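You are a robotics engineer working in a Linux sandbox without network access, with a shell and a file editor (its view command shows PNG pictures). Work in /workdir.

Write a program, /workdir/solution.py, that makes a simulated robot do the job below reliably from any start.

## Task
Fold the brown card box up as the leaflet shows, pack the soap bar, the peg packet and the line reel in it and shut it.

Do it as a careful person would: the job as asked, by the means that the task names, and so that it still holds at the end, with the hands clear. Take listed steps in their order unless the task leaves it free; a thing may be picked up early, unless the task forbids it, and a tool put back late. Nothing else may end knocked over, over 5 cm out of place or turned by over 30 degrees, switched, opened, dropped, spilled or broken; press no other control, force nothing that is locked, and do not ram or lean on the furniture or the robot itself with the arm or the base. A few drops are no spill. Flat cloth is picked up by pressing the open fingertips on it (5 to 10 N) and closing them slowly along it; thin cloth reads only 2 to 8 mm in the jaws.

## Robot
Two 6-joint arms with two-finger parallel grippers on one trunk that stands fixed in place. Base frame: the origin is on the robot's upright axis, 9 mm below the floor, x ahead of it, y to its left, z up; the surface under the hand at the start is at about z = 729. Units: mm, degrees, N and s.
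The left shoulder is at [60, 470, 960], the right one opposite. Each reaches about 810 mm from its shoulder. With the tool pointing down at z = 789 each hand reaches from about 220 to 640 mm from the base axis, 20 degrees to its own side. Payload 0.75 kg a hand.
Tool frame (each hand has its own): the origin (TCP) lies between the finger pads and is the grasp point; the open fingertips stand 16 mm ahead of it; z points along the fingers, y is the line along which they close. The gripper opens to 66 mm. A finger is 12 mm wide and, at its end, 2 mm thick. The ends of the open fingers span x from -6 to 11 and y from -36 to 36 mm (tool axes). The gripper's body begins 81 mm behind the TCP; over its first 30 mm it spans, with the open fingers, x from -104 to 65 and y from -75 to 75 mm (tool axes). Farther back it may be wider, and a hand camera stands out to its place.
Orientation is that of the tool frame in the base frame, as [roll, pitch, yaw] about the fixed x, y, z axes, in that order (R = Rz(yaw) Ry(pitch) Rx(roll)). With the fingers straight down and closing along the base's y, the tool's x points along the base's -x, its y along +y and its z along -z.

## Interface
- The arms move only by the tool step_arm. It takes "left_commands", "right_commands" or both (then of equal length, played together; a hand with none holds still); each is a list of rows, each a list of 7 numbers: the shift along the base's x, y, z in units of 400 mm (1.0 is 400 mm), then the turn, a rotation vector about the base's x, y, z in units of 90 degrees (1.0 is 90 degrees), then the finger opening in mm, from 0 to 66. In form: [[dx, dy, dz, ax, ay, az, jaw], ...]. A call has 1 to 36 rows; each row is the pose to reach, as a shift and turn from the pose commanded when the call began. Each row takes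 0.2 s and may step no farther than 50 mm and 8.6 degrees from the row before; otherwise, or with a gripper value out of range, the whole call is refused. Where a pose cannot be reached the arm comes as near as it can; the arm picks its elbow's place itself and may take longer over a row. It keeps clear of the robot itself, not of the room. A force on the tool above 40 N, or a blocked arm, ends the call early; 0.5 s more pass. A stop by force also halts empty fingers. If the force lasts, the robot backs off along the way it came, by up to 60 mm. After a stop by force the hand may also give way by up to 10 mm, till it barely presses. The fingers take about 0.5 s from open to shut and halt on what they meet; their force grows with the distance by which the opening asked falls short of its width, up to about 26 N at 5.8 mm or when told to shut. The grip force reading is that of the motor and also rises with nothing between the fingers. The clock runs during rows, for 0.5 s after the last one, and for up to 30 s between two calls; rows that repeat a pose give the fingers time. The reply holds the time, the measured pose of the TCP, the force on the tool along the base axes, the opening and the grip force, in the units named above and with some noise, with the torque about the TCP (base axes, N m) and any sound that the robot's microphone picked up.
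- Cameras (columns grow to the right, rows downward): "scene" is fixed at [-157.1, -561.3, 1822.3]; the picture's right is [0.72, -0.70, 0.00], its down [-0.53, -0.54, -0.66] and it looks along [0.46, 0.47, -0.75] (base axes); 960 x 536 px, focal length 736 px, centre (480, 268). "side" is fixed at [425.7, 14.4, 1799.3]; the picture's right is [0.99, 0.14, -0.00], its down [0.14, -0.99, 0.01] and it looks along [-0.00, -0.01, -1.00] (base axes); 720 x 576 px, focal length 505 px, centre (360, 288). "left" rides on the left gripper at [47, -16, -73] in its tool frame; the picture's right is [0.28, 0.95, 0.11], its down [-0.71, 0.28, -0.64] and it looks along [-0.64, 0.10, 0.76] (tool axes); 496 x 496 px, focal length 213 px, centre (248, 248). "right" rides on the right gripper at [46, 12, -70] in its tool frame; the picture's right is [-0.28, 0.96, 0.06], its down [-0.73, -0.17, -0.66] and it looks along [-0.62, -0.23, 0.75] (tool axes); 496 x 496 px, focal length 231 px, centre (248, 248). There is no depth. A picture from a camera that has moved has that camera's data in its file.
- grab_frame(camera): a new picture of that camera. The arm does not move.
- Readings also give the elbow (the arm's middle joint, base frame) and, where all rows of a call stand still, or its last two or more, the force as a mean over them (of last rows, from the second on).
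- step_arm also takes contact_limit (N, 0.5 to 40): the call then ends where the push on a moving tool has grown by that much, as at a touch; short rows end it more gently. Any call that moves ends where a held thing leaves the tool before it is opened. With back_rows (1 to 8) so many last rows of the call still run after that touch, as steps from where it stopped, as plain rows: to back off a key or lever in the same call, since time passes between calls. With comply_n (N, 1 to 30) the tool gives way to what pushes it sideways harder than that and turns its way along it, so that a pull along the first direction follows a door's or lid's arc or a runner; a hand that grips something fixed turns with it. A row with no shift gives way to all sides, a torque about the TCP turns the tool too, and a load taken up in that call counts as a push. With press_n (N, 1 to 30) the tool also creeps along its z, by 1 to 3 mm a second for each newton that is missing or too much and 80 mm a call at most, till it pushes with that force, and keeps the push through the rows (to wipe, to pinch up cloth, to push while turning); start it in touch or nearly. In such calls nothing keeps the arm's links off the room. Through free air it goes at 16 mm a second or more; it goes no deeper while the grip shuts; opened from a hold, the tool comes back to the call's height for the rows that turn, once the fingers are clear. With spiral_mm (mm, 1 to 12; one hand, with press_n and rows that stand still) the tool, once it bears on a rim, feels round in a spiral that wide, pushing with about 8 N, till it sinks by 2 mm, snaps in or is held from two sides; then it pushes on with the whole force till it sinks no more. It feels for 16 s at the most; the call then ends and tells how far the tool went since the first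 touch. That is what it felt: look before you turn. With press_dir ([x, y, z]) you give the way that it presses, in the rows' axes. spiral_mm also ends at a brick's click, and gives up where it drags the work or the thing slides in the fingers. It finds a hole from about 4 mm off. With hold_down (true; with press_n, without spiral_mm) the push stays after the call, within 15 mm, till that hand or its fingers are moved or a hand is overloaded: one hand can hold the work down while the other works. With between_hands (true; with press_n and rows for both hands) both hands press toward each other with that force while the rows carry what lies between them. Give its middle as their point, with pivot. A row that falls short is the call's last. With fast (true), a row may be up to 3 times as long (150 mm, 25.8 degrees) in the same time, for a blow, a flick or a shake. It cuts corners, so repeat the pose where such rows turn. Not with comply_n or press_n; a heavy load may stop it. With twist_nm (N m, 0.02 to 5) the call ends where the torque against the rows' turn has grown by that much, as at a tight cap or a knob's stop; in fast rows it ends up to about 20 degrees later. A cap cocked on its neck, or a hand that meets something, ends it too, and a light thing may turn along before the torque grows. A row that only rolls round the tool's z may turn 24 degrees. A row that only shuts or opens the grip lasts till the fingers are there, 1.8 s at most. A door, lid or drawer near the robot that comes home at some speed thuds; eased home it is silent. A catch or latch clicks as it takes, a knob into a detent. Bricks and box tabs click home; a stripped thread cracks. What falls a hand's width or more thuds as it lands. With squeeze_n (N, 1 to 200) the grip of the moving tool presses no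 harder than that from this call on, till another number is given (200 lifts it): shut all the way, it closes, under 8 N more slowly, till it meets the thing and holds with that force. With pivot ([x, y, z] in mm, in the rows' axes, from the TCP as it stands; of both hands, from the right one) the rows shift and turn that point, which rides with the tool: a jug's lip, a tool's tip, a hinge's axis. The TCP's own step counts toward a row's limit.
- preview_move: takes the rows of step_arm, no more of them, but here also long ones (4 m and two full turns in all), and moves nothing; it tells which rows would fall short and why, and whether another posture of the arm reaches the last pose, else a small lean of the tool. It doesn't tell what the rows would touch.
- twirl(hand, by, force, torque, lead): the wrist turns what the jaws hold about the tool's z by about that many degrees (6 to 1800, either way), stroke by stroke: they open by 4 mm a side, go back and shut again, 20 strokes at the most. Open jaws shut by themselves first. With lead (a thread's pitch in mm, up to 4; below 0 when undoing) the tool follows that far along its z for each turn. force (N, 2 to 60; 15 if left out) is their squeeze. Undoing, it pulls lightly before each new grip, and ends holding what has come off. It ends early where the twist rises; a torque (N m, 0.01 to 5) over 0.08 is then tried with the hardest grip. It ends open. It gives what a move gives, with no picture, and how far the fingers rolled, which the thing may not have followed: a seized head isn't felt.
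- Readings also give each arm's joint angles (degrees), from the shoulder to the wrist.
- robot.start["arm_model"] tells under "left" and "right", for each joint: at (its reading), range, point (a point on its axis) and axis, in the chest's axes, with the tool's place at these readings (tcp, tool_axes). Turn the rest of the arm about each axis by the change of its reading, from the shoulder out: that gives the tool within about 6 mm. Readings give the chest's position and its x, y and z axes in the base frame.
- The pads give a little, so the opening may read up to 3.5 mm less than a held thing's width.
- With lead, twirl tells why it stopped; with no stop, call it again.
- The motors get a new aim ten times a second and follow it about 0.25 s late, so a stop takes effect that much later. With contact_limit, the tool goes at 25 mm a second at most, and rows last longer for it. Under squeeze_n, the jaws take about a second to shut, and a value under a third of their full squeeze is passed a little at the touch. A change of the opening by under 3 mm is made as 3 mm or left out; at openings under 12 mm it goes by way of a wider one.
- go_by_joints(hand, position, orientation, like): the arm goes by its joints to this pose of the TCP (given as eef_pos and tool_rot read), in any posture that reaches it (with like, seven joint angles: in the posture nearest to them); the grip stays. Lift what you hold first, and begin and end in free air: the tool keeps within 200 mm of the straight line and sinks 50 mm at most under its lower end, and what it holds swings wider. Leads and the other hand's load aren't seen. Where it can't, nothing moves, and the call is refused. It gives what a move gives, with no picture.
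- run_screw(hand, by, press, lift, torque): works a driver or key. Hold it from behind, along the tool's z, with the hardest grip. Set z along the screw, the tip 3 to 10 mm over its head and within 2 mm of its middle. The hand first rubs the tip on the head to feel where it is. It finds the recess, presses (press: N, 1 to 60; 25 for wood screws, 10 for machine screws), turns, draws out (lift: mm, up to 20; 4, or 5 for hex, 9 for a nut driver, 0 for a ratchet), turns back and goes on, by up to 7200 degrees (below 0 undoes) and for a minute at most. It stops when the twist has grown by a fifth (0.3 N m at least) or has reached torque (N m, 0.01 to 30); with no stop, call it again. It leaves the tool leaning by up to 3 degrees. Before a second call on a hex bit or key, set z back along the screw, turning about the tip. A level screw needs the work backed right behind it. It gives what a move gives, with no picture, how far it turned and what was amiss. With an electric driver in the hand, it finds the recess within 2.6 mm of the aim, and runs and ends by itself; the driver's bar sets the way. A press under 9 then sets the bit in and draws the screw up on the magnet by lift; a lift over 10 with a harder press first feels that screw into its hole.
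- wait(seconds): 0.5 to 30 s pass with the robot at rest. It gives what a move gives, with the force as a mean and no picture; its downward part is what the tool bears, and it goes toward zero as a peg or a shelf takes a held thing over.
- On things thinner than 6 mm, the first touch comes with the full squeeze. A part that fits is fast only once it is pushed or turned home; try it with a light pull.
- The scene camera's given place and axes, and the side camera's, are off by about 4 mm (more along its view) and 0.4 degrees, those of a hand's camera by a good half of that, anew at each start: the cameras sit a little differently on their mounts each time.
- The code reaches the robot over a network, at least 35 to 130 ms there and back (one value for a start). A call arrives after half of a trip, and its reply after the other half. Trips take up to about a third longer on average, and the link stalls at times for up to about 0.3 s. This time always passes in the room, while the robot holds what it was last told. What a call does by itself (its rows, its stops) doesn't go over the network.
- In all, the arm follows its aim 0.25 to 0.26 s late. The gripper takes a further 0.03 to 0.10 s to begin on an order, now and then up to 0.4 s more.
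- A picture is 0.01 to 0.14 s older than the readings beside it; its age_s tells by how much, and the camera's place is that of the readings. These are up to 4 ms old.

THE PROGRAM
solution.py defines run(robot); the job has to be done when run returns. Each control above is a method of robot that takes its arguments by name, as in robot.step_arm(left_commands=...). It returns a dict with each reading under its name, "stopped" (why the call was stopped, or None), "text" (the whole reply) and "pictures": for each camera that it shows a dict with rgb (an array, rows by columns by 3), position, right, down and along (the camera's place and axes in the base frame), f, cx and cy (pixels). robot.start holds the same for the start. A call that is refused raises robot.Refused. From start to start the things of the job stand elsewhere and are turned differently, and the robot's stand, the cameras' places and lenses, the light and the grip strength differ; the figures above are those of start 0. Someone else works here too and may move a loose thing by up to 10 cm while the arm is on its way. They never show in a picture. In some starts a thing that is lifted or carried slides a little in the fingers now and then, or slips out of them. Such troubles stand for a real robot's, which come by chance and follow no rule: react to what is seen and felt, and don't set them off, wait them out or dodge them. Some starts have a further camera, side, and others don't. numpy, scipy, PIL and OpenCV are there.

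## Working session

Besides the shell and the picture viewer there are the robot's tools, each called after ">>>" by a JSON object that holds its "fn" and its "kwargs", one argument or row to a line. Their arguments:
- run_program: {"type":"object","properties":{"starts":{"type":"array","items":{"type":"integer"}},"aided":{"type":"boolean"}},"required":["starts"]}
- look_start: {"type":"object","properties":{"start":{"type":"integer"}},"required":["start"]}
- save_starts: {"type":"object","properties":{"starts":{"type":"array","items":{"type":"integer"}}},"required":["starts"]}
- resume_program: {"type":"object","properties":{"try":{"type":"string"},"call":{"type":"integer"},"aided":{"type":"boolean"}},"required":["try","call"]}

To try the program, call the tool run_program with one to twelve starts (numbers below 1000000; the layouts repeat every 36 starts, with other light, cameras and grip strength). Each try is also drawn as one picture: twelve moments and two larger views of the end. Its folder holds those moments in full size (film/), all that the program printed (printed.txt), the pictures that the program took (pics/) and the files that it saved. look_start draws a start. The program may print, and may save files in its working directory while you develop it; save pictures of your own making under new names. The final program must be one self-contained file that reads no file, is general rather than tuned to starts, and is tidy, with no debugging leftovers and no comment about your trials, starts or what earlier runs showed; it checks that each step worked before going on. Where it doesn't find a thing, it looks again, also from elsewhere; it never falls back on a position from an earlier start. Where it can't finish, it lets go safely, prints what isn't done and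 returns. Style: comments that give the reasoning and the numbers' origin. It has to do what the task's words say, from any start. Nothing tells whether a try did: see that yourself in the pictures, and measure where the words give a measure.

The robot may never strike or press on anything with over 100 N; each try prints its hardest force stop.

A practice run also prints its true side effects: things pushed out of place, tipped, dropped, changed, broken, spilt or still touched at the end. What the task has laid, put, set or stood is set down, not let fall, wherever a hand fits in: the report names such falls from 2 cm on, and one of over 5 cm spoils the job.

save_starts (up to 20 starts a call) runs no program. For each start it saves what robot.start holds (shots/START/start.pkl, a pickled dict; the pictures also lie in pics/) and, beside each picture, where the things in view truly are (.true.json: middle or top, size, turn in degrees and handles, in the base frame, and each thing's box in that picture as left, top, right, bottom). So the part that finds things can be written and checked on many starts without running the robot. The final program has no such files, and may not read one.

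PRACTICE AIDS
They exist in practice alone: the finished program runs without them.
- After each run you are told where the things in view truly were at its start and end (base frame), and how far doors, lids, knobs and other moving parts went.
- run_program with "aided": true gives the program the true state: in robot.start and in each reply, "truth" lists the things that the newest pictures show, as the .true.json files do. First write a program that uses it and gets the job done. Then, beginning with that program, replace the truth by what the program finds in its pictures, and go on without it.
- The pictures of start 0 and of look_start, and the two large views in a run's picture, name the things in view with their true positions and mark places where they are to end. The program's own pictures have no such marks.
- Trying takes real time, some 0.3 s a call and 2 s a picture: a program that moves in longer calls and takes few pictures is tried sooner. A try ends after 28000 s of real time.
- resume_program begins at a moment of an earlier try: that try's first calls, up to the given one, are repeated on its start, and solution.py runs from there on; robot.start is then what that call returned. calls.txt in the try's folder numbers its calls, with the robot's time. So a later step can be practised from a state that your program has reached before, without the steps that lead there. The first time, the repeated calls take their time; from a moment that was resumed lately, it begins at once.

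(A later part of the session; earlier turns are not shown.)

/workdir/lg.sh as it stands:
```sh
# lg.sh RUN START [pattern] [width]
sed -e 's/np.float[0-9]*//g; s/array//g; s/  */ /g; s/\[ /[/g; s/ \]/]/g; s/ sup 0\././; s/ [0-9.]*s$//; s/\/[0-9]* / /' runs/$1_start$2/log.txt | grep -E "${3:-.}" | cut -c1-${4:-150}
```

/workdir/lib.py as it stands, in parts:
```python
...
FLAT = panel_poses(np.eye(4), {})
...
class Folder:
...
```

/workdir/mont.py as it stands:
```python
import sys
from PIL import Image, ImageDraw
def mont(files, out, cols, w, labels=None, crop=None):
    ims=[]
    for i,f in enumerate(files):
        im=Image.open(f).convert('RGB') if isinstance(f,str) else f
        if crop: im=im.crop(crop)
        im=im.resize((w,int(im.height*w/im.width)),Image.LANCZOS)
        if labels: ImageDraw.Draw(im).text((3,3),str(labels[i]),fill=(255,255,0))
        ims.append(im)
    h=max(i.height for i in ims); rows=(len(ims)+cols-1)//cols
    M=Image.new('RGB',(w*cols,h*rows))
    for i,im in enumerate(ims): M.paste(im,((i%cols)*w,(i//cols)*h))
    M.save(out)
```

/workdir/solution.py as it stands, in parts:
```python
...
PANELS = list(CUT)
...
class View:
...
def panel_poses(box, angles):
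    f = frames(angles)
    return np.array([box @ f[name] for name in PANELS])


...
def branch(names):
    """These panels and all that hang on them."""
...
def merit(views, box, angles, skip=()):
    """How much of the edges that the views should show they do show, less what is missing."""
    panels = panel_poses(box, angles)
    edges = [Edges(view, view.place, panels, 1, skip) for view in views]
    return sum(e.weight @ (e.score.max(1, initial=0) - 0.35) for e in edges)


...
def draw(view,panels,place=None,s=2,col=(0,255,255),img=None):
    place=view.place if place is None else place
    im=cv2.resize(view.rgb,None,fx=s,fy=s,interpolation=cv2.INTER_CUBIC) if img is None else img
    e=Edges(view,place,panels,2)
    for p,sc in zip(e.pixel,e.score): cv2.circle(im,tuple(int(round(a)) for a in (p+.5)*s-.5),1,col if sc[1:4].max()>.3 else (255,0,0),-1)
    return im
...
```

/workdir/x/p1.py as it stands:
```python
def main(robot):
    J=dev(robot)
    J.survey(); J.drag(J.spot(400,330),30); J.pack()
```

>>> {"fn": "run_program", "kwargs": {
  "starts": [30,4,11,31,13,21,6,17],
  "aided": true
}}

```text
start 30: the program ran to its end; ended at 242 s after 118 calls; force stops 0; side effects: none; picture: runs/115_start30/film.png
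truly, at the start (base frame, mm): brown card box middle [283.0, 244.0, 726.0], turned -2.0 degrees; soap bar middle [551.0, 16.0, 739.0], turned 150.0 degrees; brown card box inside top [283.0, 246.0, 727.0], turned -2.0 degrees; peg packet middle [484.0, -32.0, 738.0], turned -31.0 degrees; line reel middle [400.0, -69.0, 740.0], turned 153.0 degrees; brown card box right side middle [405.0, 240.0, 726.0], turned to 0.0 degrees (shut 90.0, open 0.0); brown card box right back ear middle [408.0, 354.0, 726.0], turned to 0.0 degrees (shut 90.0, open 0.0); brown card box right front ear middle [402.0, 125.0, 726.0], turned to -0.0 degrees (shut 90.0, open 0.0); brown card box back wall middle [286.0, 359.0, 726.0], turned to -0.0 degrees (shut 90.0, open 0.0); brown card box front wall middle [280.0, 129.0, 726.0], turned to -0.0 degrees (shut 90.0, open 0.0); small white tray middle [483.0, -41.0, 731.0], turned 122.0 degrees; card box leaflet middle [647.0, 417.0, 857.0], turned -72.0 degrees; brown card box right lid wing middle [402.0, 468.0, 726.0], turned to 0.0 degrees (shut 90.0, open 0.0); brown card box wall top middle [279.0, 100.0, 726.0], turned to -0.0 degrees (shut 90.0, open 0.0); brown card box inner wall middle [278.0, 72.0, 726.0], turned to -0.0 degrees (shut 90.0, open 0.0); brown card box lid middle [290.0, 468.0, 726.0], turned to 0.0 degrees (shut 90.0, open 0.0)
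truly, at the end (base frame, mm): brown card box middle [396.0, 287.0, 726.0], turned 10.0 degrees; soap bar middle [369.0, 260.0, 738.0], turned -169.0 degrees; brown card box inside top [396.0, 289.0, 727.0], turned 10.0 degrees; peg packet middle [389.0, 333.0, 738.0], turned 9.0 degrees; line reel middle [450.0, 274.0, 739.0], turned 43.0 degrees; brown card box right side middle [516.0, 309.0, 726.0], turned to 0.0 degrees (shut 90.0, open 0.0); brown card box front wall middle [416.0, 175.0, 726.0], turned to 0.0 degrees (shut 90.0, open 0.0); brown card box right front ear middle [537.0, 196.0, 726.0], turned to 0.0 degrees (shut 90.0, open 0.0); brown card box wall top middle [422.0, 146.0, 726.0], turned to 0.0 degrees (shut 90.0, open 0.0); brown card box back wall middle [375.0, 400.0, 726.0], turned to 0.0 degrees (shut 90.0, open 0.0); brown card box right back ear middle [496.0, 422.0, 726.0], turned to 0.1 degrees (shut 90.0, open 0.0); brown card box inner wall middle [427.0, 118.0, 726.0], turned to 0.0 degrees (shut 90.0, open 0.0); brown card box left side middle [276.0, 266.0, 726.0], turned to 0.0 degrees (shut 90.0, open 0.0); brown card box left front ear middle [296.0, 153.0, 726.0], turned to 0.0 degrees (shut 90.0, open 0.0); card box leaflet middle [647.0, 417.0, 857.0], turned -72.0 degrees; brown card box left back ear middle [255.0, 378.0, 726.0], turned to 0.0 degrees (shut 90.0, open 0.0)
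truly, parts that move: brown card box right side turns from 90 (shut) to 0 (open) degrees: 0 at the start, 0 to 0 on the way, 0 at the end; brown card box right back ear turns from 90 (shut) to 0 (open) degrees: 0 at the start, 0 to 0.1 on the way, 0.1 at the end; brown card box right front ear turns from 90 (shut) to 0 (open) degrees: -0 at the start, -0 to -0 on the way, 0 at the end; brown card box back wall turns from 90 (shut) to 0 (open) degrees: -0 at the start, -0 to -0 on the way, 0 at the end; brown card box front wall turns from 90 (shut) to 0 (open) degrees: -0 at the start, -0 to -0 on the way, 0 at the end; brown card box right lid wing turns from 90 (shut) to 0 (open) degrees: 0 at the start, 0 to 0 on the way, 0 at the end; brown card box wall top turns from 90 (shut) to 0 (open) degrees: -0 at the start, -0 to -0 on the way, 0 at the end; brown card box inner wall turns from 90 (shut) to 0 (open) degrees: -0 at the start, -0 to -0 on the way, 0 at the end

start 4: the program ran to its end; ended at 304 s after 158 calls; force stops 0; side effects: none; picture: runs/115_start4/film.png
truly, at the start (base frame, mm): brown card box middle [383.0, 296.0, 724.0], turned -21.0 degrees; soap bar middle [451.0, 3.0, 737.0], turned -14.0 degrees; brown card box inside top [384.0, 297.0, 725.0], turned -21.0 degrees; peg packet middle [443.0, -103.0, 737.0], turned -51.0 degrees; line reel middle [423.0, -172.0, 737.0], turned 88.0 degrees; small white tray middle [429.0, -103.0, 729.0], turned 176.0 degrees; brown card box right back ear middle [537.0, 360.0, 724.0], turned to 0.0 degrees (shut 90.0, open 0.0); brown card box back wall middle [423.0, 403.0, 724.0], turned to -0.0 degrees (shut 90.0, open 0.0); brown card box right side middle [497.0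, 253.0, 724.0], turned to 0.0 degrees (shut 90.0, open 0.0); brown card box right lid wing middle [568.0, 469.0, 724.0], turned to 0.0 degrees (shut 90.0, open 0.0); brown card box lid middle [462.0, 506.0, 724.0], turned to 0.0 degrees (shut 90.0, open 0.0); brown card box left back ear middle [309.0, 446.0, 724.0], turned to 0.0 degrees (shut 90.0, open 0.0); card box leaflet middle [757.0, 303.0, 855.0], turned -87.0 degrees; brown card box inner wall middle [322.0, 135.0, 724.0], turned to -0.0 degrees (shut 90.0, open 0.0); brown card box left side middle [269.0, 339.0, 724.0], turned to 0.0 degrees (shut 90.0, open 0.0); brown card box left lid wing middle [358.0, 548.0, 724.0], turned to 0.0 degrees (shut 90.0, open 0.0)
truly, at the end (base frame, mm): brown card box middle [399.0, 326.0, 724.0], turned -6.0 degrees; soap bar middle [367.0, 309.0, 737.0], turned 174.0 degrees; brown card box inside top [399.0, 327.0, 725.0], turned -6.0 degrees; peg packet middle [398.0, 372.0, 736.0], turned -6.0 degrees; line reel middle [445.0, 299.0, 736.0], turned 106.0 degrees; brown card box right side middle [520.0, 313.0, 724.0], turned to 0.0 degrees (shut 90.0, open 0.0); brown card box front wall middle [387.0, 211.0, 724.0], turned to 0.0 degrees (shut 90.0, open 0.0); brown card box right front ear middle [509.0, 199.0, 724.0], turned to 0.0 degrees (shut 90.0, open 0.0); brown card box wall top middle [384.0, 183.0, 724.0], turned to 0.0 degrees (shut 90.0, open 0.0); brown card box back wall middle [410.0, 440.0, 724.0], turned to 0.0 degrees (shut 90.0, open 0.0); brown card box right back ear middle [532.0, 427.0, 724.0], turned to 0.0 degrees (shut 90.0, open 0.0); brown card box inner wall middle [382.0, 154.0, 724.0], turned to 0.0 degrees (shut 90.0, open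 0.0); brown card box left side middle [277.0, 338.0, 724.0], turned to 0.0 degrees (shut 90.0, open 0.0); brown card box left front ear middle [266.0, 223.0, 724.0], turned to 0.0 degrees (shut 90.0, open 0.0); brown card box left back ear middle [289.0, 452.0, 724.0], turned to 0.0 degrees (shut 90.0, open 0.0); brown card box lid middle [421.0, 549.0, 724.0], turned to -0.0 degrees (shut 90.0, open 0.0)
truly, parts that move: brown card box right back ear turns from 90 (shut) to 0 (open) degrees: 0 at the start, 0 to 0 on the way, 0 at the end; brown card box back wall turns from 90 (shut) to 0 (open) degrees: -0 at the start, -0 to -0 on the way, 0 at the end; brown card box right side turns from 90 (shut) to 0 (open) degrees: 0 at the start, 0 to 0 on the way, 0 at the end; brown card box right lid wing turns from 90 (shut) to 0 (open) degrees: 0 at the start, 0 to 0 on the way, 0 at the end; brown card box lid turns from 90 (shut) to 0 (open) degrees: 0 at the start, 0 to 0 on the way, -0 at the end; brown card box left back ear turns from 90 (shut) to 0 (open) degrees: 0 at the start, 0 to 0 on the way, 0 at the end; brown card box inner wall turns from 90 (shut) to 0 (open) degrees: -0 at the start, -0 to -0 on the way, 0 at the end; brown card box left side turns from 90 (shut) to 0 (open) degrees: 0 at the start, 0 to 0 on the way, 0 at the end

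start 11: the program ran to its end; ended at 364 s after 183 calls; force stops 0; side effects: none; picture: runs/115_start11/film.png
truly, at the start (base frame, mm): brown card box middle [386.0, 85.0, 715.0], turned -14.0 degrees; soap bar middle [515.0, -292.0, 728.0], turned 105.0 degrees; brown card box inside top [386.0, 86.0, 716.0], turned -14.0 degrees; peg packet middle [575.0, -214.0, 728.0], turned 175.0 degrees; line reel middle [617.0, -136.0, 727.0], turned -38.0 degrees; brown card box inner wall middle [343.0, -82.0, 715.0], turned to -0.0 degrees (shut 90.0, open 0.0); brown card box wall top middle [350.0, -55.0, 715.0], turned to -0.0 degrees (shut 90.0, open 0.0); brown card box front wall middle [357.0, -27.0, 715.0], turned to -0.0 degrees (shut 90.0, open 0.0); brown card box right front ear middle [476.0, -57.0, 715.0], turned to -0.0 degrees (shut 90.0, open 0.0); brown card box left side middle [267.0, 115.0, 715.0], turned to 0.0 degrees (shut 90.0, open 0.0); brown card box left front ear middle [239.0, 3.0, 715.0], turned to -0.0 degrees (shut 90.0, open 0.0); brown card box back wall middle [414.0, 196.0, 715.0], turned to -0.0 degrees (shut 90.0, open 0.0); small white tray middle [567.0, -215.0, 720.0], turned -45.0 degrees; brown card box left back ear middle [296.0, 225.0, 715.0], turned to 0.0 degrees (shut 90.0, open 0.0); brown card box right side middle [504.0, 54.0, 715.0], turned to 0.0 degrees (shut 90.0, open 0.0); brown card box right back ear middle [532.0, 165.0, 715.0], turned to 0.0 degrees (shut 90.0, open 0.0)
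truly, at the end (base frame, mm): brown card box middle [400.0, 318.0, 715.0], turned -2.0 degrees; soap bar middle [367.0, 296.0, 728.0], turned 179.0 degrees; brown card box inside top [400.0, 320.0, 716.0], turned -2.0 degrees; peg packet middle [401.0, 365.0, 727.0], turned 179.0 degrees; line reel middle [449.0, 293.0, 727.0], turned -58.0 degrees; brown card box right side middle [522.0, 315.0, 715.0], turned to 0.0 degrees (shut 90.0, open 0.0); brown card box front wall middle [397.0, 203.0, 715.0], turned to 0.0 degrees (shut 90.0, open 0.0); brown card box right front ear middle [519.0, 200.0, 715.0], turned to -0.0 degrees (shut 90.0, open 0.0); brown card box wall top middle [397.0, 175.0, 715.0], turned to 0.0 degrees (shut 90.0, open 0.0); brown card box back wall middle [403.0, 433.0, 715.0], turned to 0.0 degrees (shut 90.0, open 0.0); brown card box right back ear middle [525.0, 429.0, 715.0], turned to 0.0 degrees (shut 90.0, open 0.0); brown card box inner wall middle [396.0, 146.0, 715.0], turned to 0.0 degrees (shut 90.0, open 0.0); brown card box left side middle [278.0, 321.0, 715.0], turned to 0.0 degrees (shut 90.0, open 0.0); brown card box left front ear middle [275.0, 207.0, 715.0], turned to 0.0 degrees (shut 90.0, open 0.0); brown card box left back ear middle [281.0, 436.0, 715.0], turned to 0.0 degrees (shut 90.0, open 0.0); brown card box lid middle [406.0, 542.0, 715.0], turned to -0.0 degrees (shut 90.0, open 0.0)
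truly, parts that move: brown card box inner wall turns from 90 (shut) to 0 (open) degrees: -0 at the start, -0 to -0 on the way, 0 at the end; brown card box wall top turns from 90 (shut) to 0 (open) degrees: -0 at the start, -0 to -0 on the way, 0 at the end; brown card box front wall turns from 90 (shut) to 0 (open) degrees: -0 at the start, -0 to -0 on the way, 0 at the end; brown card box right front ear turns from 90 (shut) to 0 (open) degrees: -0 at the start, -0 to -0 on the way, -0 at the end; brown card box left side turns from 90 (shut) to 0 (open) degrees: 0 at the start, 0 to 0 on the way, 0 at the end; brown card box left front ear turns from 90 (shut) to 0 (open) degrees: -0 at the start, -0 to -0 on the way, 0 at the end; brown card box back wall turns from 90 (shut) to 0 (open) degrees: -0 at the start, -0 to -0 on the way, 0 at the end; brown card box left back ear turns from 90 (shut) to 0 (open) degrees: 0 at the start, 0 to 0 on the way, 0 at the end

start 31: the program ran to its end; ended at 351 s after 185 calls; force stops 0; side effects: none; picture: runs/115_start31/film.png
truly, at the start (base frame, mm): brown card box middle [424.0, 177.0, 712.0], turned 21.0 degrees; soap bar middle [634.0, -231.0, 725.0], turned -21.0 degrees; brown card box inside top [423.0, 178.0, 713.0], turned 21.0 degrees; peg packet middle [547.0, -236.0, 726.0], turned -112.0 degrees; line reel middle [430.0, -212.0, 725.0], turned -123.0 degrees; brown card box left side middle [310.0, 133.0, 712.0], turned to 0.0 degrees (shut 90.0, open 0.0); brown card box front wall middle [465.0, 70.0, 712.0], turned to -0.0 degrees (shut 90.0, open 0.0); brown card box left front ear middle [351.0, 26.0, 712.0], turned to -0.0 degrees (shut 90.0, open 0.0); brown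 card box back wall middle [382.0, 284.0, 712.0], turned to -0.0 degrees (shut 90.0, open 0.0); brown card box wall top middle [475.0, 43.0, 712.0], turned to -0.0 degrees (shut 90.0, open 0.0); brown card box left back ear middle [269.0, 239.0, 712.0], turned to 0.0 degrees (shut 90.0, open 0.0); brown card box right side middle [538.0, 221.0, 712.0], turned to 0.0 degrees (shut 90.0, open 0.0); brown card box inner wall middle [486.0, 16.0, 712.0], turned to -0.0 degrees (shut 90.0, open 0.0); brown card box right front ear middle [579.0, 113.0, 712.0], turned to -0.0 degrees (shut 90.0, open 0.0); brown card box right back ear middle [496.0, 327.0, 712.0], turned to 0.0 degrees (shut 90.0, open 0.0); brown card box lid middle [343.0, 386.0, 712.0], turned to -0.0 degrees (shut 90.0, open 0.0)
truly, at the end (base frame, mm): brown card box middle [406.0, 325.0, 712.0], turned 5.0 degrees; soap bar middle [374.0, 303.0, 724.0], turned 5.0 degrees; brown card box inside top [406.0, 327.0, 713.0], turned 5.0 degrees; peg packet middle [402.0, 371.0, 725.0], turned -175.0 degrees; line reel middle [455.0, 308.0, 724.0], turned -142.0 degrees; brown card box right side middle [528.0, 335.0, 712.0], turned to 0.1 degrees (shut 90.0, open 0.0); brown card box front wall middle [415.0, 211.0, 712.0], turned to 0.0 degrees (shut 90.0, open 0.0); brown card box right front ear middle [537.0, 221.0, 712.0], turned to 0.0 degrees (shut 90.0, open 0.0); brown card box wall top middle [418.0, 182.0, 712.0], turned to 0.0 degrees (shut 90.0, open 0.0); brown card box back wall middle [396.0, 440.0, 712.0], turned to 0.0 degrees (shut 90.0, open 0.0); brown card box right back ear middle [518.0, 449.0, 712.0], turned to 0.0 degrees (shut 90.0, open 0.0); brown card box inner wall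 middle [420.0, 154.0, 712.0], turned to 0.0 degrees (shut 90.0, open 0.0); brown card box left side middle [284.0, 315.0, 712.0], turned to 0.0 degrees (shut 90.0, open 0.0); brown card box left front ear middle [294.0, 200.0, 712.0], turned to 0.0 degrees (shut 90.0, open 0.0); brown card box left back ear middle [275.0, 429.0, 712.0], turned to 0.0 degrees (shut 90.0, open 0.0); brown card box lid middle [387.0, 549.0, 712.0], turned to -0.0 degrees (shut 90.0, open 0.0)
truly, parts that move: brown card box left side turns from 90 (shut) to 0 (open) degrees: 0 at the start, 0 to 0 on the way, 0 at the end; brown card box front wall turns from 90 (shut) to 0 (open) degrees: -0 at the start, -0 to -0 on the way, 0 at the end; brown card box left front ear turns from 90 (shut) to 0 (open) degrees: -0 at the start, -0 to -0 on the way, 0 at the end; brown card box back wall turns from 90 (shut) to 0 (open) degrees: -0 at the start, -0 to -0 on the way, 0 at the end; brown card box wall top turns from 90 (shut) to 0 (open) degrees: -0 at the start, -0 to -0 on the way, 0 at the end; brown card box left back ear turns from 90 (shut) to 0 (open) degrees: 0 at the start, 0 to 0 on the way, 0 at the end; brown card box right side turns from 90 (shut) to 0 (open) degrees: 0 at the start, 0 to 0.1 on the way, 0.1 at the end; brown card box inner wall turns from 90 (shut) to 0 (open) degrees: -0 at the start, -0 to -0 on the way, 0 at the end

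start 13: the program ran to its end; ended at 340 s after 174 calls; force stops 0; side effects: none; picture: runs/115_start13/film.png
truly, at the start (base frame, mm): brown card box middle [458.0, 194.0, 713.0], turned -12.0 degrees; soap bar middle [521.0, -264.0, 726.0], turned 7.0 degrees; brown card box inside top [458.0, 195.0, 714.0], turned -12.0 degrees; peg packet middle [444.0, -188.0, 726.0], turned 59.0 degrees; line reel middle [362.0, -182.0, 727.0], turned 71.0 degrees; small white tray middle [448.0, -206.0, 718.0], turned 62.0 degrees; brown card box left side middle [338.0, 219.0, 713.0], turned to 0.0 degrees (shut 90.0, open 0.0); brown card box left front ear middle [315.0, 107.0, 713.0], turned to -0.0 degrees (shut 90.0, open 0.0); brown card box front wall middle [434.0, 81.0, 713.0], turned to -0.0 degrees (shut 90.0, open 0.0); brown card box wall top middle [428.0, 53.0, 713.0], turned to -0.0 degrees (shut 90.0, open 0.0); brown card box inner wall middle [422.0, 25.0, 713.0], turned to -0.0 degrees (shut 90.0, open 0.0); brown card box left back ear middle [362.0, 331.0, 713.0], turned to 0.0 degrees (shut 90.0, open 0.0); brown card box back wall middle [482.0, 306.0, 713.0], turned to -0.0 degrees (shut 90.0, open 0.0); brown card box right side middle [577.0, 168.0, 713.0], turned to 0.0 degrees (shut 90.0, open 0.0); brown card box right front ear middle [553.0, 56.0, 713.0], turned to -0.0 degrees (shut 90.0, open 0.0); brown card box right back ear middle [601.0, 280.0, 713.0], turned to 0.0 degrees (shut 90.0, open 0.0)
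truly, at the end (base frame, mm): brown card box middle [403.0, 328.0, 713.0], turned -4.0 degrees; soap bar middle [365.0, 307.0, 725.0], turned -4.0 degrees; brown card box inside top [403.0, 330.0, 714.0], turned -4.0 degrees; peg packet middle [407.0, 373.0, 725.0], turned -4.0 degrees; line reel middle [449.0, 300.0, 726.0], turned 83.0 degrees; brown card box right side middle [525.0, 318.0, 713.0], turned to 0.0 degrees (shut 90.0, open 0.0); brown card box front wall middle [394.0, 213.0, 713.0], turned to 0.0 degrees (shut 90.0, open 0.0); brown card box right front ear middle [516.0, 204.0, 713.0], turned to 0.0 degrees (shut 90.0, open 0.0); brown card box wall top middle [392.0, 185.0, 713.0], turned to 0.0 degrees (shut 90.0, open 0.0); brown card box back wall middle [412.0, 442.0, 713.0], turned to 0.0 degrees (shut 90.0, open 0.0); brown card box right back ear middle [534.0, 432.0, 713.0], turned to 0.1 degrees (shut 90.0, open 0.0); brown card box inner wall middle [390.0, 156.0, 713.0], turned to -0.0 degrees (shut 90.0, open 0.0); brown card box left side middle [281.0, 337.0, 713.0], turned to 0.1 degrees (shut 90.0, open 0.0); brown card box left front ear middle [272.0, 223.0, 713.0], turned to 0.0 degrees (shut 90.0, open 0.0); brown card box left back ear middle [290.0, 451.0, 713.0], turned to 0.1 degrees (shut 90.0, open 0.0); brown card box lid middle [421.0, 551.0, 713.0], turned to -0.0 degrees (shut 90.0, open 0.0)
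truly, parts that move: brown card box left side turns from 90 (shut) to 0 (open) degrees: 0 at the start, 0 to 0.1 on the way, 0.1 at the end; brown card box left front ear turns from 90 (shut) to 0 (open) degrees: -0 at the start, -0 to -0 on the way, 0 at the end; brown card box front wall turns from 90 (shut) to 0 (open) degrees: -0 at the start, -0 to -0 on the way, 0 at the end; brown card box wall top turns from 90 (shut) to 0 (open) degrees: -0 at the start, -0 to -0 on the way, 0 at the end; brown card box inner wall turns from 90 (shut) to 0 (open) degrees: -0 at the start, -0 to -0 on the way, -0 at the end; brown card box left back ear turns from 90 (shut) to 0 (open) degrees: 0 at the start, 0 to 0.1 on the way, 0.1 at the end; brown card box back wall turns from 90 (shut) to 0 (open) degrees: -0 at the start, -0 to -0 on the way, 0 at the end; brown card box right side turns from 90 (shut) to 0 (open) degrees: 0 at the start, 0 to 0 on the way, 0 at the end

start 21: the program ran to its end; ended at 300 s after 151 calls; force stops 0; side effects: none; picture: runs/115_start21/film.png
truly, at the start (base frame, mm): brown card box middle [398.0, 237.0, 727.0], turned -16.0 degrees; soap bar middle [348.0, -221.0, 740.0], turned -65.0 degrees; brown card box inside top [399.0, 238.0, 728.0], turned -16.0 degrees; peg packet middle [328.0, -105.0, 740.0], turned -22.0 degrees; line reel middle [366.0, -26.0, 741.0], turned -124.0 degrees; small white tray middle [338.0, -129.0, 732.0], turned -6.0 degrees; brown card box front wall middle [366.0, 127.0, 727.0], turned to -0.0 degrees (shut 90.0, open 0.0); brown card box left side middle [281.0, 271.0, 727.0], turned to 0.0 degrees (shut 90.0, open 0.0); brown card box right side middle [515.0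, 202.0, 727.0], turned to 0.0 degrees (shut 90.0, open 0.0); brown card box back wall middle [430.0, 347.0, 727.0], turned to -0.0 degrees (shut 90.0, open 0.0); brown card box wall top middle [358.0, 99.0, 727.0], turned to -0.0 degrees (shut 90.0, open 0.0); brown card box left front ear middle [249.0, 161.0, 727.0], turned to -0.0 degrees (shut 90.0, open 0.0); brown card box inner wall middle [350.0, 72.0, 727.0], turned to -0.0 degrees (shut 90.0, open 0.0); brown card box right front ear middle [483.0, 92.0, 727.0], turned to -0.0 degrees (shut 90.0, open 0.0); brown card box left back ear middle [313.0, 381.0, 727.0], turned to 0.0 degrees (shut 90.0, open 0.0); brown card box right back ear middle [547.0, 312.0, 727.0], turned to 0.0 degrees (shut 90.0, open 0.0)
truly, at the end (base frame, mm): brown card box middle [399.0, 325.0, 727.0], turned -4.0 degrees; soap bar middle [365.0, 306.0, 739.0], turned -4.0 degrees; brown card box inside top [399.0, 327.0, 728.0], turned -4.0 degrees; peg packet middle [402.0, 369.0, 739.0], turned -4.0 degrees; line reel middle [443.0, 302.0, 740.0], turned 143.0 degrees; brown card box right side middle [521.0, 317.0, 727.0], turned to 0.0 degrees (shut 90.0, open 0.0); brown card box front wall middle [392.0, 210.0, 727.0], turned to 0.0 degrees (shut 90.0, open 0.0); brown card box right front ear middle [514.0, 202.0, 727.0], turned to 0.0 degrees (shut 90.0, open 0.0); brown card box wall top middle [390.0, 182.0, 727.0], turned to 0.0 degrees (shut 90.0, open 0.0); brown card box back wall middle [407.0, 439.0, 727.0], turned to 0.0 degrees (shut 90.0, open 0.0); brown card box right back ear middle [528.0, 431.0, 727.0], turned to 0.0 degrees (shut 90.0, open 0.0); brown card box inner wall middle [388.0, 153.0, 727.0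], turned to 0.0 degrees (shut 90.0, open 0.0); brown card box left side middle [277.0, 333.0, 727.0], turned to 0.1 degrees (shut 90.0, open 0.0); brown card box left front ear middle [270.0, 218.0, 727.0], turned to 0.0 degrees (shut 90.0, open 0.0); brown card box left back ear middle [285.0, 447.0, 727.0], turned to 0.0 degrees (shut 90.0, open 0.0); brown card box lid middle [414.0, 549.0, 727.0], turned to -0.0 degrees (shut 90.0, open 0.0)
truly, parts that move: brown card box front wall turns from 90 (shut) to 0 (open) degrees: -0 at the start, -0 to -0 on the way, 0 at the end; brown card box left side turns from 90 (shut) to 0 (open) degrees: 0 at the start, 0 to 0.1 on the way, 0.1 at the end; brown card box right side turns from 90 (shut) to 0 (open) degrees: 0 at the start, 0 to 0 on the way, 0 at the end; brown card box back wall turns from 90 (shut) to 0 (open) degrees: -0 at the start, -0 to -0 on the way, 0 at the end; brown card box wall top turns from 90 (shut) to 0 (open) degrees: -0 at the start, -0 to -0 on the way, 0 at the end; brown card box left front ear turns from 90 (shut) to 0 (open) degrees: -0 at the start, -0 to -0 on the way, 0 at the end; brown card box inner wall turns from 90 (shut) to 0 (open) degrees: -0 at the start, -0 to -0 on the way, 0 at the end; brown card box right front ear turns from 90 (shut) to 0 (open) degrees: -0 at the start, -0 to -0 on the way, 0 at the end

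start 6: the program ran to its end; ended at 295 s after 153 calls; force stops 0; side effects: none; picture: runs/115_start6/film.png
truly, at the start (base frame, mm): brown card box middle [458.0, 218.0, 713.0], turned -5.0 degrees; soap bar middle [306.0, -36.0, 727.0], turned 67.0 degrees; brown card box inside top [458.0, 219.0, 715.0], turned -5.0 degrees; peg packet middle [376.0, -93.0, 727.0], turned 62.0 degrees; line reel middle [452.0, -196.0, 726.0], turned -44.0 degrees; small white tray middle [388.0, -113.0, 718.0], turned -129.0 degrees; brown card box left side middle [336.0, 227.0, 713.0], turned to 0.0 degrees (shut 90.0, open 0.0); brown card box inner wall middle [444.0, 46.0, 713.0], turned to -0.0 degrees (shut 90.0, open 0.0); brown card box left back ear middle [346.0, 341.0, 713.0], turned to 0.0 degrees (shut 90.0, open 0.0); brown card box back wall middle [468.0, 332.0, 713.0], turned to -0.0 degrees (shut 90.0, open 0.0); brown card box wall top middle [446.0, 74.0, 713.0], turned to -0.0 degrees (shut 90.0, open 0.0); brown card box left front ear middle [327.0, 113.0, 713.0], turned to -0.0 degrees (shut 90.0, open 0.0); brown card box front wall middle [449.0, 103.0, 713.0], turned to -0.0 degrees (shut 90.0, open 0.0); brown card box right side middle [580.0, 208.0, 713.0], turned to 0.0 degrees (shut 90.0, open 0.0); brown card box right back ear middle [589.0, 321.0, 713.0], turned to 0.0 degrees (shut 90.0, open 0.0); brown card box left lid wing middle [365.0, 454.0, 713.0], turned to 0.0 degrees (shut 90.0, open 0.0)
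truly, at the end (base frame, mm): brown card box middle [403.0, 321.0, 713.0], turned -2.0 degrees; soap bar middle [371.0, 301.0, 726.0], turned -1.0 degrees; brown card box inside top [403.0, 322.0, 715.0], turned -2.0 degrees; peg packet middle [402.0, 368.0, 726.0], turned -4.0 degrees; line reel middle [447.0, 297.0, 725.0], turned -66.0 degrees; brown card box right side middle [526.0, 316.0, 713.0], turned to 0.0 degrees (shut 90.0, open 0.0); brown card box front wall middle [399.0, 206.0, 713.0], turned to 0.0 degrees (shut 90.0, open 0.0); brown card box right front ear middle [521.0, 201.0, 713.0], turned to 0.0 degrees (shut 90.0, open 0.0); brown card box wall top middle [398.0, 177.0, 713.0], turned to -0.0 degrees (shut 90.0, open 0.0); brown card box back wall middle [408.0, 435.0, 713.0], turned to 0.0 degrees (shut 90.0, open 0.0); brown card box right back ear middle [529.0, 430.0, 713.0], turned to 0.0 degrees (shut 90.0, open 0.0); brown card box inner wall middle [397.0, 149.0, 713.0], turned to -0.0 degrees (shut 90.0, open 0.0); brown card box left side middle [281.0, 325.0, 713.0], turned to 0.0 degrees (shut 90.0, open 0.0); brown card box left front ear middle [277.0, 210.0, 713.0], turned to 0.0 degrees (shut 90.0, open 0.0); brown card box left back ear middle [286.0, 439.0, 713.0], turned to 0.1 degrees (shut 90.0, open 0.0); brown card box lid middle [411.0, 545.0, 713.0], turned to -0.0 degrees (shut 90.0, open 0.0)
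truly, parts that move: brown card box left side turns from 90 (shut) to 0 (open) degrees: 0 at the start, 0 to 0 on the way, 0 at the end; brown card box inner wall turns from 90 (shut) to 0 (open) degrees: -0 at the start, -0 to -0 on the way, -0 at the end; brown card box left back ear turns from 90 (shut) to 0 (open) degrees: 0 at the start, 0 to 0.1 on the way, 0.1 at the end; brown card box back wall turns from 90 (shut) to 0 (open) degrees: -0 at the start, -0 to -0 on the way, 0 at the end; brown card box wall top turns from 90 (shut) to 0 (open) degrees: -0 at the start, -0 to -0 on the way, -0 at the end; brown card box left front ear turns from 90 (shut) to 0 (open) degrees: -0 at the start, -0 to -0 on the way, 0 at the end; brown card box front wall turns from 90 (shut) to 0 (open) degrees: -0 at the start, -0 to -0 on the way, 0 at the end; brown card box right side turns from 90 (shut) to 0 (open) degrees: 0 at the start, 0 to 0 on the way, 0 at the end

start 17: the program ran to its end; ended at 357 s after 189 calls; force stops 0; side effects: none; picture: runs/115_start17/film.png
truly, at the start (base frame, mm): brown card box middle [438.0, 178.0, 727.0], turned -17.0 degrees; soap bar middle [505.0, -212.0, 740.0], turned 11.0 degrees; brown card box inside top [439.0, 180.0, 728.0], turned -17.0 degrees; peg packet middle [421.0, -188.0, 741.0], turned -105.0 degrees; line reel middle [354.0, -164.0, 740.0], turned -156.0 degrees; brown card box left side middle [322.0, 214.0, 727.0], turned to 0.0 degrees (shut 90.0, open 0.0); brown card box front wall middle [405.0, 68.0, 727.0], turned to -0.0 degrees (shut 90.0, open 0.0); brown card box left front ear middle [288.0, 104.0, 727.0], turned to -0.0 degrees (shut 90.0, open 0.0); brown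 card box wall top middle [397.0, 41.0, 727.0], turned to -0.0 degrees (shut 90.0, open 0.0); brown card box back wall middle [472.0, 288.0, 727.0], turned to -0.0 degrees (shut 90.0, open 0.0); brown card box inner wall middle [389.0, 14.0, 727.0], turned to -0.0 degrees (shut 90.0, open 0.0); brown card box left back ear middle [355.0, 323.0, 727.0], turned to 0.0 degrees (shut 90.0, open 0.0); brown card box right side middle [555.0, 143.0, 727.0], turned to 0.0 degrees (shut 90.0, open 0.0); brown card box right front ear middle [522.0, 33.0, 727.0], turned to -0.0 degrees (shut 90.0, open 0.0); brown card box right back ear middle [588.0, 252.0, 727.0], turned to 0.0 degrees (shut 90.0, open 0.0); brown card box lid middle [504.0, 393.0, 727.0], turned to 0.0 degrees (shut 90.0, open 0.0)
truly, at the end (base frame, mm): brown card box middle [407.0, 314.0, 727.0], turned -3.0 degrees; soap bar middle [374.0, 295.0, 739.0], turned -3.0 degrees; brown card box inside top [407.0, 316.0, 728.0], turned -3.0 degrees; peg packet middle [408.0, 359.0, 740.0], turned -3.0 degrees; line reel middle [455.0, 290.0, 739.0], turned -142.0 degrees; brown card box right side middle [529.0, 307.0, 727.0], turned to 0.1 degrees (shut 90.0, open 0.0); brown card box front wall middle [400.0, 200.0, 727.0], turned to 0.0 degrees (shut 90.0, open 0.0); brown card box right front ear middle [522.0, 193.0, 727.0], turned to -0.0 degrees (shut 90.0, open 0.0); brown card box wall top middle [398.0, 171.0, 727.0], turned to 0.0 degrees (shut 90.0, open 0.0); brown card box back wall middle [414.0, 429.0, 727.0], turned to 0.0 degrees (shut 90.0, open 0.0); brown card box right back ear middle [535.0, 421.0, 727.0], turned to 0.0 degrees (shut 90.0, open 0.0); brown card box inner wall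 middle [397.0, 143.0, 727.0], turned to -0.0 degrees (shut 90.0, open 0.0); brown card box left side middle [285.0, 322.0, 727.0], turned to 0.0 degrees (shut 90.0, open 0.0); brown card box left front ear middle [278.0, 207.0, 727.0], turned to 0.0 degrees (shut 90.0, open 0.0); brown card box left back ear middle [292.0, 436.0, 727.0], turned to 0.0 degrees (shut 90.0, open 0.0); brown card box lid middle [420.0, 538.0, 727.0], turned to -0.0 degrees (shut 90.0, open 0.0)
truly, parts that move: brown card box left side turns from 90 (shut) to 0 (open) degrees: 0 at the start, 0 to 0 on the way, 0 at the end; brown card box front wall turns from 90 (shut) to 0 (open) degrees: -0 at the start, -0 to -0 on the way, 0 at the end; brown card box left front ear turns from 90 (shut) to 0 (open) degrees: -0 at the start, -0 to -0 on the way, 0 at the end; brown card box wall top turns from 90 (shut) to 0 (open) degrees: -0 at the start, -0 to -0 on the way, 0 at the end; brown card box back wall turns from 90 (shut) to 0 (open) degrees: -0 at the start, -0 to -0 on the way, 0 at the end; brown card box inner wall turns from 90 (shut) to 0 (open) degrees: -0 at the start, -0 to -0 on the way, -0 at the end; brown card box left back ear turns from 90 (shut) to 0 (open) degrees: 0 at the start, 0 to 0 on the way, 0 at the end; brown card box right side turns from 90 (shut) to 0 (open) degrees: 0 at the start, 0 to 0.1 on the way, 0.1 at the end
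```

```bash
cd /workdir
cat runs/115_start*/log.txt | grep fit | python3 -c "
import sys,re,collections
R=collections.defaultdict(list)
for l in sys.stdin:
    w=l.split(); R[w[2],w[3] in('left','right')].append(float(w[5]))
for k in sorted(R): print(k,len(R[k]),sorted(R[k])[:6])"; sh lg.sh 115 4 'fit|MOVE|carry| F' 110 | sed 's/F \[.*\]//' | head -30; grep -h MOVE runs/115*/log.txt | cut -c1-140 | head -5
```

```text
('line', False) 10 [0.47, 0.5, 1.77, 1.87, 1.99, 2.05]
('line', True) 30 [1.85, 1.85, 1.85, 2.02, 2.04, 2.07]
('peg', False) 11 [0.6, 0.92, 1.54, 1.72, 1.86, 2.04]
('peg', True) 33 [2.19, 2.2, 2.2, 2.3, 2.37, 2.38]
('soap', False) 11 [0.82, 0.99, 1.41, 1.66, 1.74, 1.76]
('soap', True) 30 [1.2, 1.49, 1.56, 1.65, 1.66, 1.67]
61 t116 soap scene fit 1.74 [450. 6.] 165 | err [-1.1 -1.4] -1 w-1
 # carry soap bar 10.6 left [-0.3 0.1 -0.9] [363.6 311.3]
63 t122 soap left fit 2.11 [450. 5.] 165 | err [-1.1 -2.6] -1 w-1
 # carry soap bar 10.6 left [-0.3 0.1 -0.9] [363.6 311.3]
  o 48.5 
  o 48.5 
  o 48.5 
 # carry soap bar 0.0 left [0. 0. -1.] [363.6 311.3]
79 t157 soap left fit 1.71 [367. 313.] 174 | err [0.5 -1.] 0 w-1
81 t160 peg scene fit 2.22 [440. -104.] 126 | err [-3.2 -5.4] -3 w+1
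 # carry peg packet 8.1 right [0. 0. -1.] [305. 0.]
84 t169 peg right fit 2.37 [445. -100.] 129 | err [1.8 -1.6] 0 w-2
 # carry peg packet 8.1 right [0. 0. -1.] [305. 0.]
  o 39.5 
  o 39.5 
  o 39.5 
 # carry peg packet 0.2 left [0. 0. -1.] [403.1 375.7]
99 t202 peg left fit 2.93 [304. 0.] 147 | err [-1.4 -1.5] -1 w+1
 # carry peg packet 0.2 left [0. 0. -1.] [403.1 375.7]
  o 39.7 
  o 39.5 
  o 39.5 
 # carry peg packet 0.0 left [0. 0. -1.] [403.1 375.7]
113 t228 peg left fit 2.79 [397. 377.] 174 | err [-0.9 0.4] 0 w-2
115 t232 line scene fit 1.99 [424. -170.] 0 | err [0.5 -2.6] -88 w+3
 # carry line reel 8.1 right [0. 0. -1.] [305. 0.]
118 t237 line right fit 2.52 [425. -168.] 0 | err [1.7 -0.1] -88 w-0
 # carry line reel 8.1 right [0. 0. -1.] [305. 0.]
  o 50.0 
  o 50.0 
   MOVE 208.3 row 6 (right hand): the held thing left the tool; the commanded  [] 6 [ 432. -180.  808.]
```

```bash
cd /workdir && sh lg.sh 096 18 . 170 | head -40; cat runs/114_start12/log.txt | tail -12 | cut -c1-140; tail -5 runs/114_start12/calls.txt
```

```text
resumed 1038_78_103_155 [1037.6 78.2 102.7 154.6]
585 begin [392.1 187. 719.9] yaw 1.1 tilt 0 front=89.5? top=94.9? inner=84.3? flap=33.6 s-=91.4 w-=46.2 e--=89.6? e-+=84.8 s+=91.5 w+=42.8 e+-=89.6? e++=82.3
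 # crease w- 10.0 (-10, -1)
 # [29. 160. 45. 11.]
 in -25.6,2.4 out -18.9,9.2 (154.1) F [-15.7 1.3 27.7] o 9.5 g 0.0 159.5 
596 laid [396.1 187. 720.] yaw 1.1 tilt 0 front=89.5? top=94.9? inner=84.3? flap=33.6 s-=91.4 w-=95.1 e--=89.6 e-+=84.7 s+=91.5 w+=42.8 e+-=89.6? e++=82.3
 # crease w+ 15.9 (10, 1)
 # crease w+ 6.7 (18, 1)
 # [28. 155. 39. 13.]
 in -26.3,3.2 out -17.0,10.7 (147.8) F [7.9 1.4 17.3] o 11.9 g 1.7 147.8 
609 laid [389.9 187.3 719.9] yaw 2.1 tilt 0 front=89.5? top=94.9? inner=84.3? flap=33.5 s-=91.4 w-=95.0 e--=89.6? e-+=84.7 s+=91.5 w+=87.6 e+-=89.6? e++=82.3
 # crease w+ 5.1 (25, 1)
 # [50. 165. 30. 18.]
 in -46.1,3.1 out -31.4,11.7 (159.6) F [7.8 3.9 17.7] o 17.0 g 0.0 163.8 
620 laid [386.1 186.8 719.9] yaw 2.3 tilt 0 front=89.5? top=94.9? inner=84.3? flap=33.5 s-=91.4 w-=95.0 e--=89.6? e-+=84.7 s+=91.5 w+=98.1 e+-=89.6? e++=82.3
 # crease flap 2.2 (10, 1)
 in -12.8,1.5 out 29.4,-0.0 (-0.0) F [-0.4 0.1 23.6] o 42.2 g 3.7 
 in -12.5,2.6 out 4.9,20.3 (76.3) F [-5.3 2.3 20.7] o 24.8 g 0.1 111.3 
634 free [386.4 189.6 719.9] yaw 2.5 tilt 0 front=89.5? top=94.9? inner=84.3? flap=63.8 s-=91.4 w-=95.0 e--=89.6? e-+=84.7 s+=91.5 w+=98.0 e+-=89.6? e++=82.3
 # (-1, -1, -45) 0.20265850330601864 [-0. 0.7 -0.7]
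639 tipped [383.4 271.6 804.9] yaw 1.2 tilt 73 front=89.5 top=94.9 inner=84.3 back=73.1 flap=63.8? s-=90.3 w-=95.0 e--=89.6 e-+=88.7 s+=91.5? w+=98.0? e+-=89.6 e++=88.5
642 back [386.5 197.2 719.6] yaw 2.3 tilt 0 front=89.5 top=94.9 inner=84.3 back=28.2 flap=63.8? s-=90.1 w-=95.0? e--=89.6 e-+=85.4 s+=89.7 w+=98.0? e+-=89.6 e++=84.3
 # (('side', 1), 0, -20, 1) 2.0
647 shifted [329.6 10.3 719.6] yaw -0.2 tilt 0 front=89.5 top=94.9 inner=84.3 back=28.0 flap=63.8? s-=90.1 w-=95.0? e--=89.6 e-+=85.4 s+=89.8 w+=98.0 e+-=89.6 e++=84.3
 [15.3 -226.2 85. -36. -227.4 84.9] [-1.1 -1.1 -7.] 51.3 25.7 
 [107.5 -236.1 86.2 81.9 -264.8 86.5] [-1.9 -1. -6.4] 38.4 25.6 
 [185.8 -304.3 87.8 132.4 -304.7 87.7] [-1.1 0.4 -6.5] 53.4 25.6 
678 packed [329.5 10.3 719.8] yaw -0.2 tilt 0 front=89.5 top=94.9 inner=84.3 back=28.0 lid=-1.2 flap=63.7 s-=90.1? w-=95.0 e--=89.6 e-+=85.4? s+=89.8? w+=98.0 e+-=89.6 e+
 # crease front 1.0 (0, -1)
 # crease back 0.5 (0, 1)
685 over [329.8 8. 719.6] yaw -0.6 tilt 0 front=89.5 top=94.9 inner=84.3 back=90.5 lid=60.9 flap=63.7 s-=90.1 w-=95.0 e--=89.6 e-+=85.4? s+=89.7 w+=98.0 e+-=89.6 e++=90.0
 in 4.8,66.7 out 4.8,66.7 (85.9) F [-5.7 -10.8 0.7] o 0.0 g 25.2 
690 horn [329.8 7.9 719.6] yaw -0.6 tilt 0 front=89.5 top=94.9 inner=84.3 back=90.3 lid=62.7 flap=72.9 s-=90.1 w-=95.0 e--=89.6? e-+=85.4? s+=89.7 w+=98.0? e+-=89.6 e++=9
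 in -6.6,66.8 out -6.6,66.8 (95.6) F [-6.9 -11.1 0.3] o 0.0 g 25.7 
694 horn [329.8 7.9 719.6] yaw -0.6 tilt 0 front=89.5 top=94.9 inner=84.3 back=90.3 lid=62.7 flap=92.2 s-=90.1 w-=95.0 e--=89.6? e-+=85.4? s+=89.7 w+=98.0? e+-=89.6 e++=9
 in -12.4,66.3 out -12.4,66.3 (100.6) F [-6.1 -11.3 -1.] o 0.0 g 25.5 
698 horn [329.8 7.9 719.6] yaw -0.6 tilt 0 front=89.5 top=94.9 inner=84.3 back=90.3 lid=62.6 flap=100.3 s-=90.1 w-=95.0 e--=89.6? e-+=85.4? s+=89.7 w+=98.0? e+-=89.6 e++=
 in -18.8,66.8 out -18.8,66.8 (105.7) F [-6.4 -11.1 -0.6] o 0.0 g 26.1 
702 horn [329.8 7.9 719.6] yaw -0.6 tilt 0 front=89.5 top=94.9 inner=84.3 back=90.3 lid=62.6 flap=109.2 s-=90.1 w-=95.0 e--=89.6? e-+=85.4? s+=89.8 w+=98.0? e+-=89.6 e++=
 in -21.6,64.1 out -21.6,64.1 (108.6) F [2. 0.5 1.8] o 0.0 g 25.7 
688 t1288/1585 flap [394.8 184.7] 2.5 e--=90 flap=27 e+-=90 | err 1.1 sup 0.84 0.5s
  # crease flap 2.1 (10, 1)
    in -13.5,1.7 out 37.6,-0.3 (-0.5) P [  0.   0. -17.] F [-1.2  3.2 28. ] o 51.1 g 5.9 
    in -13.7,2.9 out 7.6,25.1 (73.3) P [  0.   0. -17.] F [-7.5  3.4 24.9] o 30.7 g 0.0 flap=104 
705 t1317/1621 flap [397.2 195. ] 2.8 e--=90 flap=59 e+-=90 | err 1.4 sup 0.83 0.5s
  # crease flap 2.1 (10, 1)
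  # [ 36.  45. 118.  45.  38.]
    in -35.2,2.9 out -9.5,28.1 (108.7) P [  0.   0. -17.] F [-7.4  2.9 28.6] o 36.0 g 0.0 flap=119 
720 t1345/1659 flap [397.5 193.5] 3.0 e--=90 flap=70 e+-=90 | err 1.6 sup 0.83 0.5s
  # (-1, -1, -45) 0.7602261419467347 [-0.   0.7 -0.7]
    F [-4.   5.3 27.6] o 1.9 back=81 lid=-0 w-=98 w+=96 
729 t1378/1702 back [397.7 200.8] 3.0 back=32 e--=90 e+-=90 | err 0.6 inner+3 top-3 sup 0.83 1.2s
728 1375.0 s step_arm
729 1378.3 s step_arm
730 1378.4 s grab_frame
731 1378.5 s grab_frame
732 1378.6 s grab_frame
```

```bash
cd /workdir && sh lg.sh 096 18 . 300 | tail -11 | sed -e 's/front=.*back=/back=/; s/ s-=.*//'
tail -4 runs/114_start22/calls.txt
```

```text
702 horn [329.8 7.9 719.6] yaw -0.6 tilt 0 back=90.3 lid=62.6 flap=109.2
 in -21.6,64.1 out -21.6,64.1 (108.6) F [2. 0.5 1.8] o 0.0 g 25.7 
706 horn [329.8 7.9 719.6] yaw -0.6 tilt 0 back=90.5 lid=66.7 flap=114.7
 in -21.7,65.2 out -21.7,65.2 (108.4) F [0.3 -0.5 1.6] o 0.0 g 26.1 
710 horn [329.8 7.8 719.6] yaw -0.6 tilt 0 back=89.1 lid=73.9 flap=120.4
 in -19.8,62.5 out -19.8,62.5 (107.6) F [1.8 0.6 0.8] o 0.0 g 26.1 
714 horn [329.8 7.9 719.6] yaw -0.6 tilt 0 back=90.5 lid=76.8 flap=125.4
718 horn [329.8 7.9 719.6] yaw -0.6 tilt 0 back=88.0 lid=84.9 flap=92.5
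723 pressed [329.8 7.9 719.5] yaw -0.6 tilt 0 back=87.7 lid=94.5 flap=85.2
727 free [329.8 7.9 719.5] yaw -0.6 tilt 0 back=87.7 lid=94.5 flap=85.2
731 free [329.8 7.9 719.5] yaw -0.6 tilt 0 back=87.7 lid=94.5 flap=85.2
750 1393.3 s step_arm
751 1393.4 s grab_frame
752 1393.5 s grab_frame
753 1393.5 s grab_frame
```

```bash
cd /workdir && cat an18.py; cat > an25.py <<'EOF'
import sys,pickle,numpy as np,runpy
S=runpy.run_path('solution.py'); globals().update({k:v for k,v in S.items() if k[:2]!='__'})
from mont import mont; from PIL import Image
def load(f):
    D=pickle.load(open(f,'rb')); V=[]
    for cam,rgb,ff,c,pl in D['views']:
        v=View(dict(rgb=rgb,right=pl[:3,0],down=pl[:3,1],along=pl[:3,2],position=pl[:3,3],f=ff,cx=c[0]+.5,cy=c[1]+.5)); v.camera=cam; V.append(v)
    return D,V
if __name__=='__main__':
  ims=[]
  for f in sys.argv[1:]:
    D,V=load('runs/'+f+'.pkl'); n=D['worked'][0]; B,A=D['got']; t=D['true'][1].get(n,0)
    skip=set(PANELS)-set(branch([n]))|set(branch(D['worked'][1:]))
    print(f,n,round(t),round(A[n]),[(v.camera,round(merit([v],B,{**A,n:t},skip),1),round(merit([v],B,A,skip),1)) for v in V])
    ims.append(Image.fromarray(draw(V[0],panel_poses(B,A))[:560]))
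  mont(ims,'v/a.png',2,800)
EOF
python3 an25.py 114_start1/look0584 114_start1/look0675 114_start4/look0658 114_start4/look0155 | sed 's/np.float..//g'
```

```text
import pickle,sys,numpy as np,cv2
d=pickle.load(open(sys.argv[1],'rb'))
ims=[cv2.resize(v[1],None,fx=600/v[1].shape[0],fy=600/v[1].shape[0]) for v in d['views'][:2]]
cv2.imwrite('v/a.png',np.hstack(ims)[...,::-1])
114_start1/look0584 ('wing', -1) 9 2 [('left', (13.2), (14.5)), ('scene', (8.1), (8.3)), ('side', (0.9), (0.5))]Traceback (most recent call last):
  File "/workdir/an25.py", line 12, in <module>
    D,V=load('runs/'+f+'.pkl'); n=D['worked'][0]; B,A=D['got']; t=D['true'][1].get(n,0)
        ~~~~^^^^^^^^^^^^^^^^^^
  File "/workdir/an25.py", line 5, in load
    D=pickle.load(open(f,'rb')); V=[]
                  ~~~~^^^^^^^^
FileNotFoundError: [Errno 2] No such file or directory: 'runs/114_start1/look0675.pkl'
```

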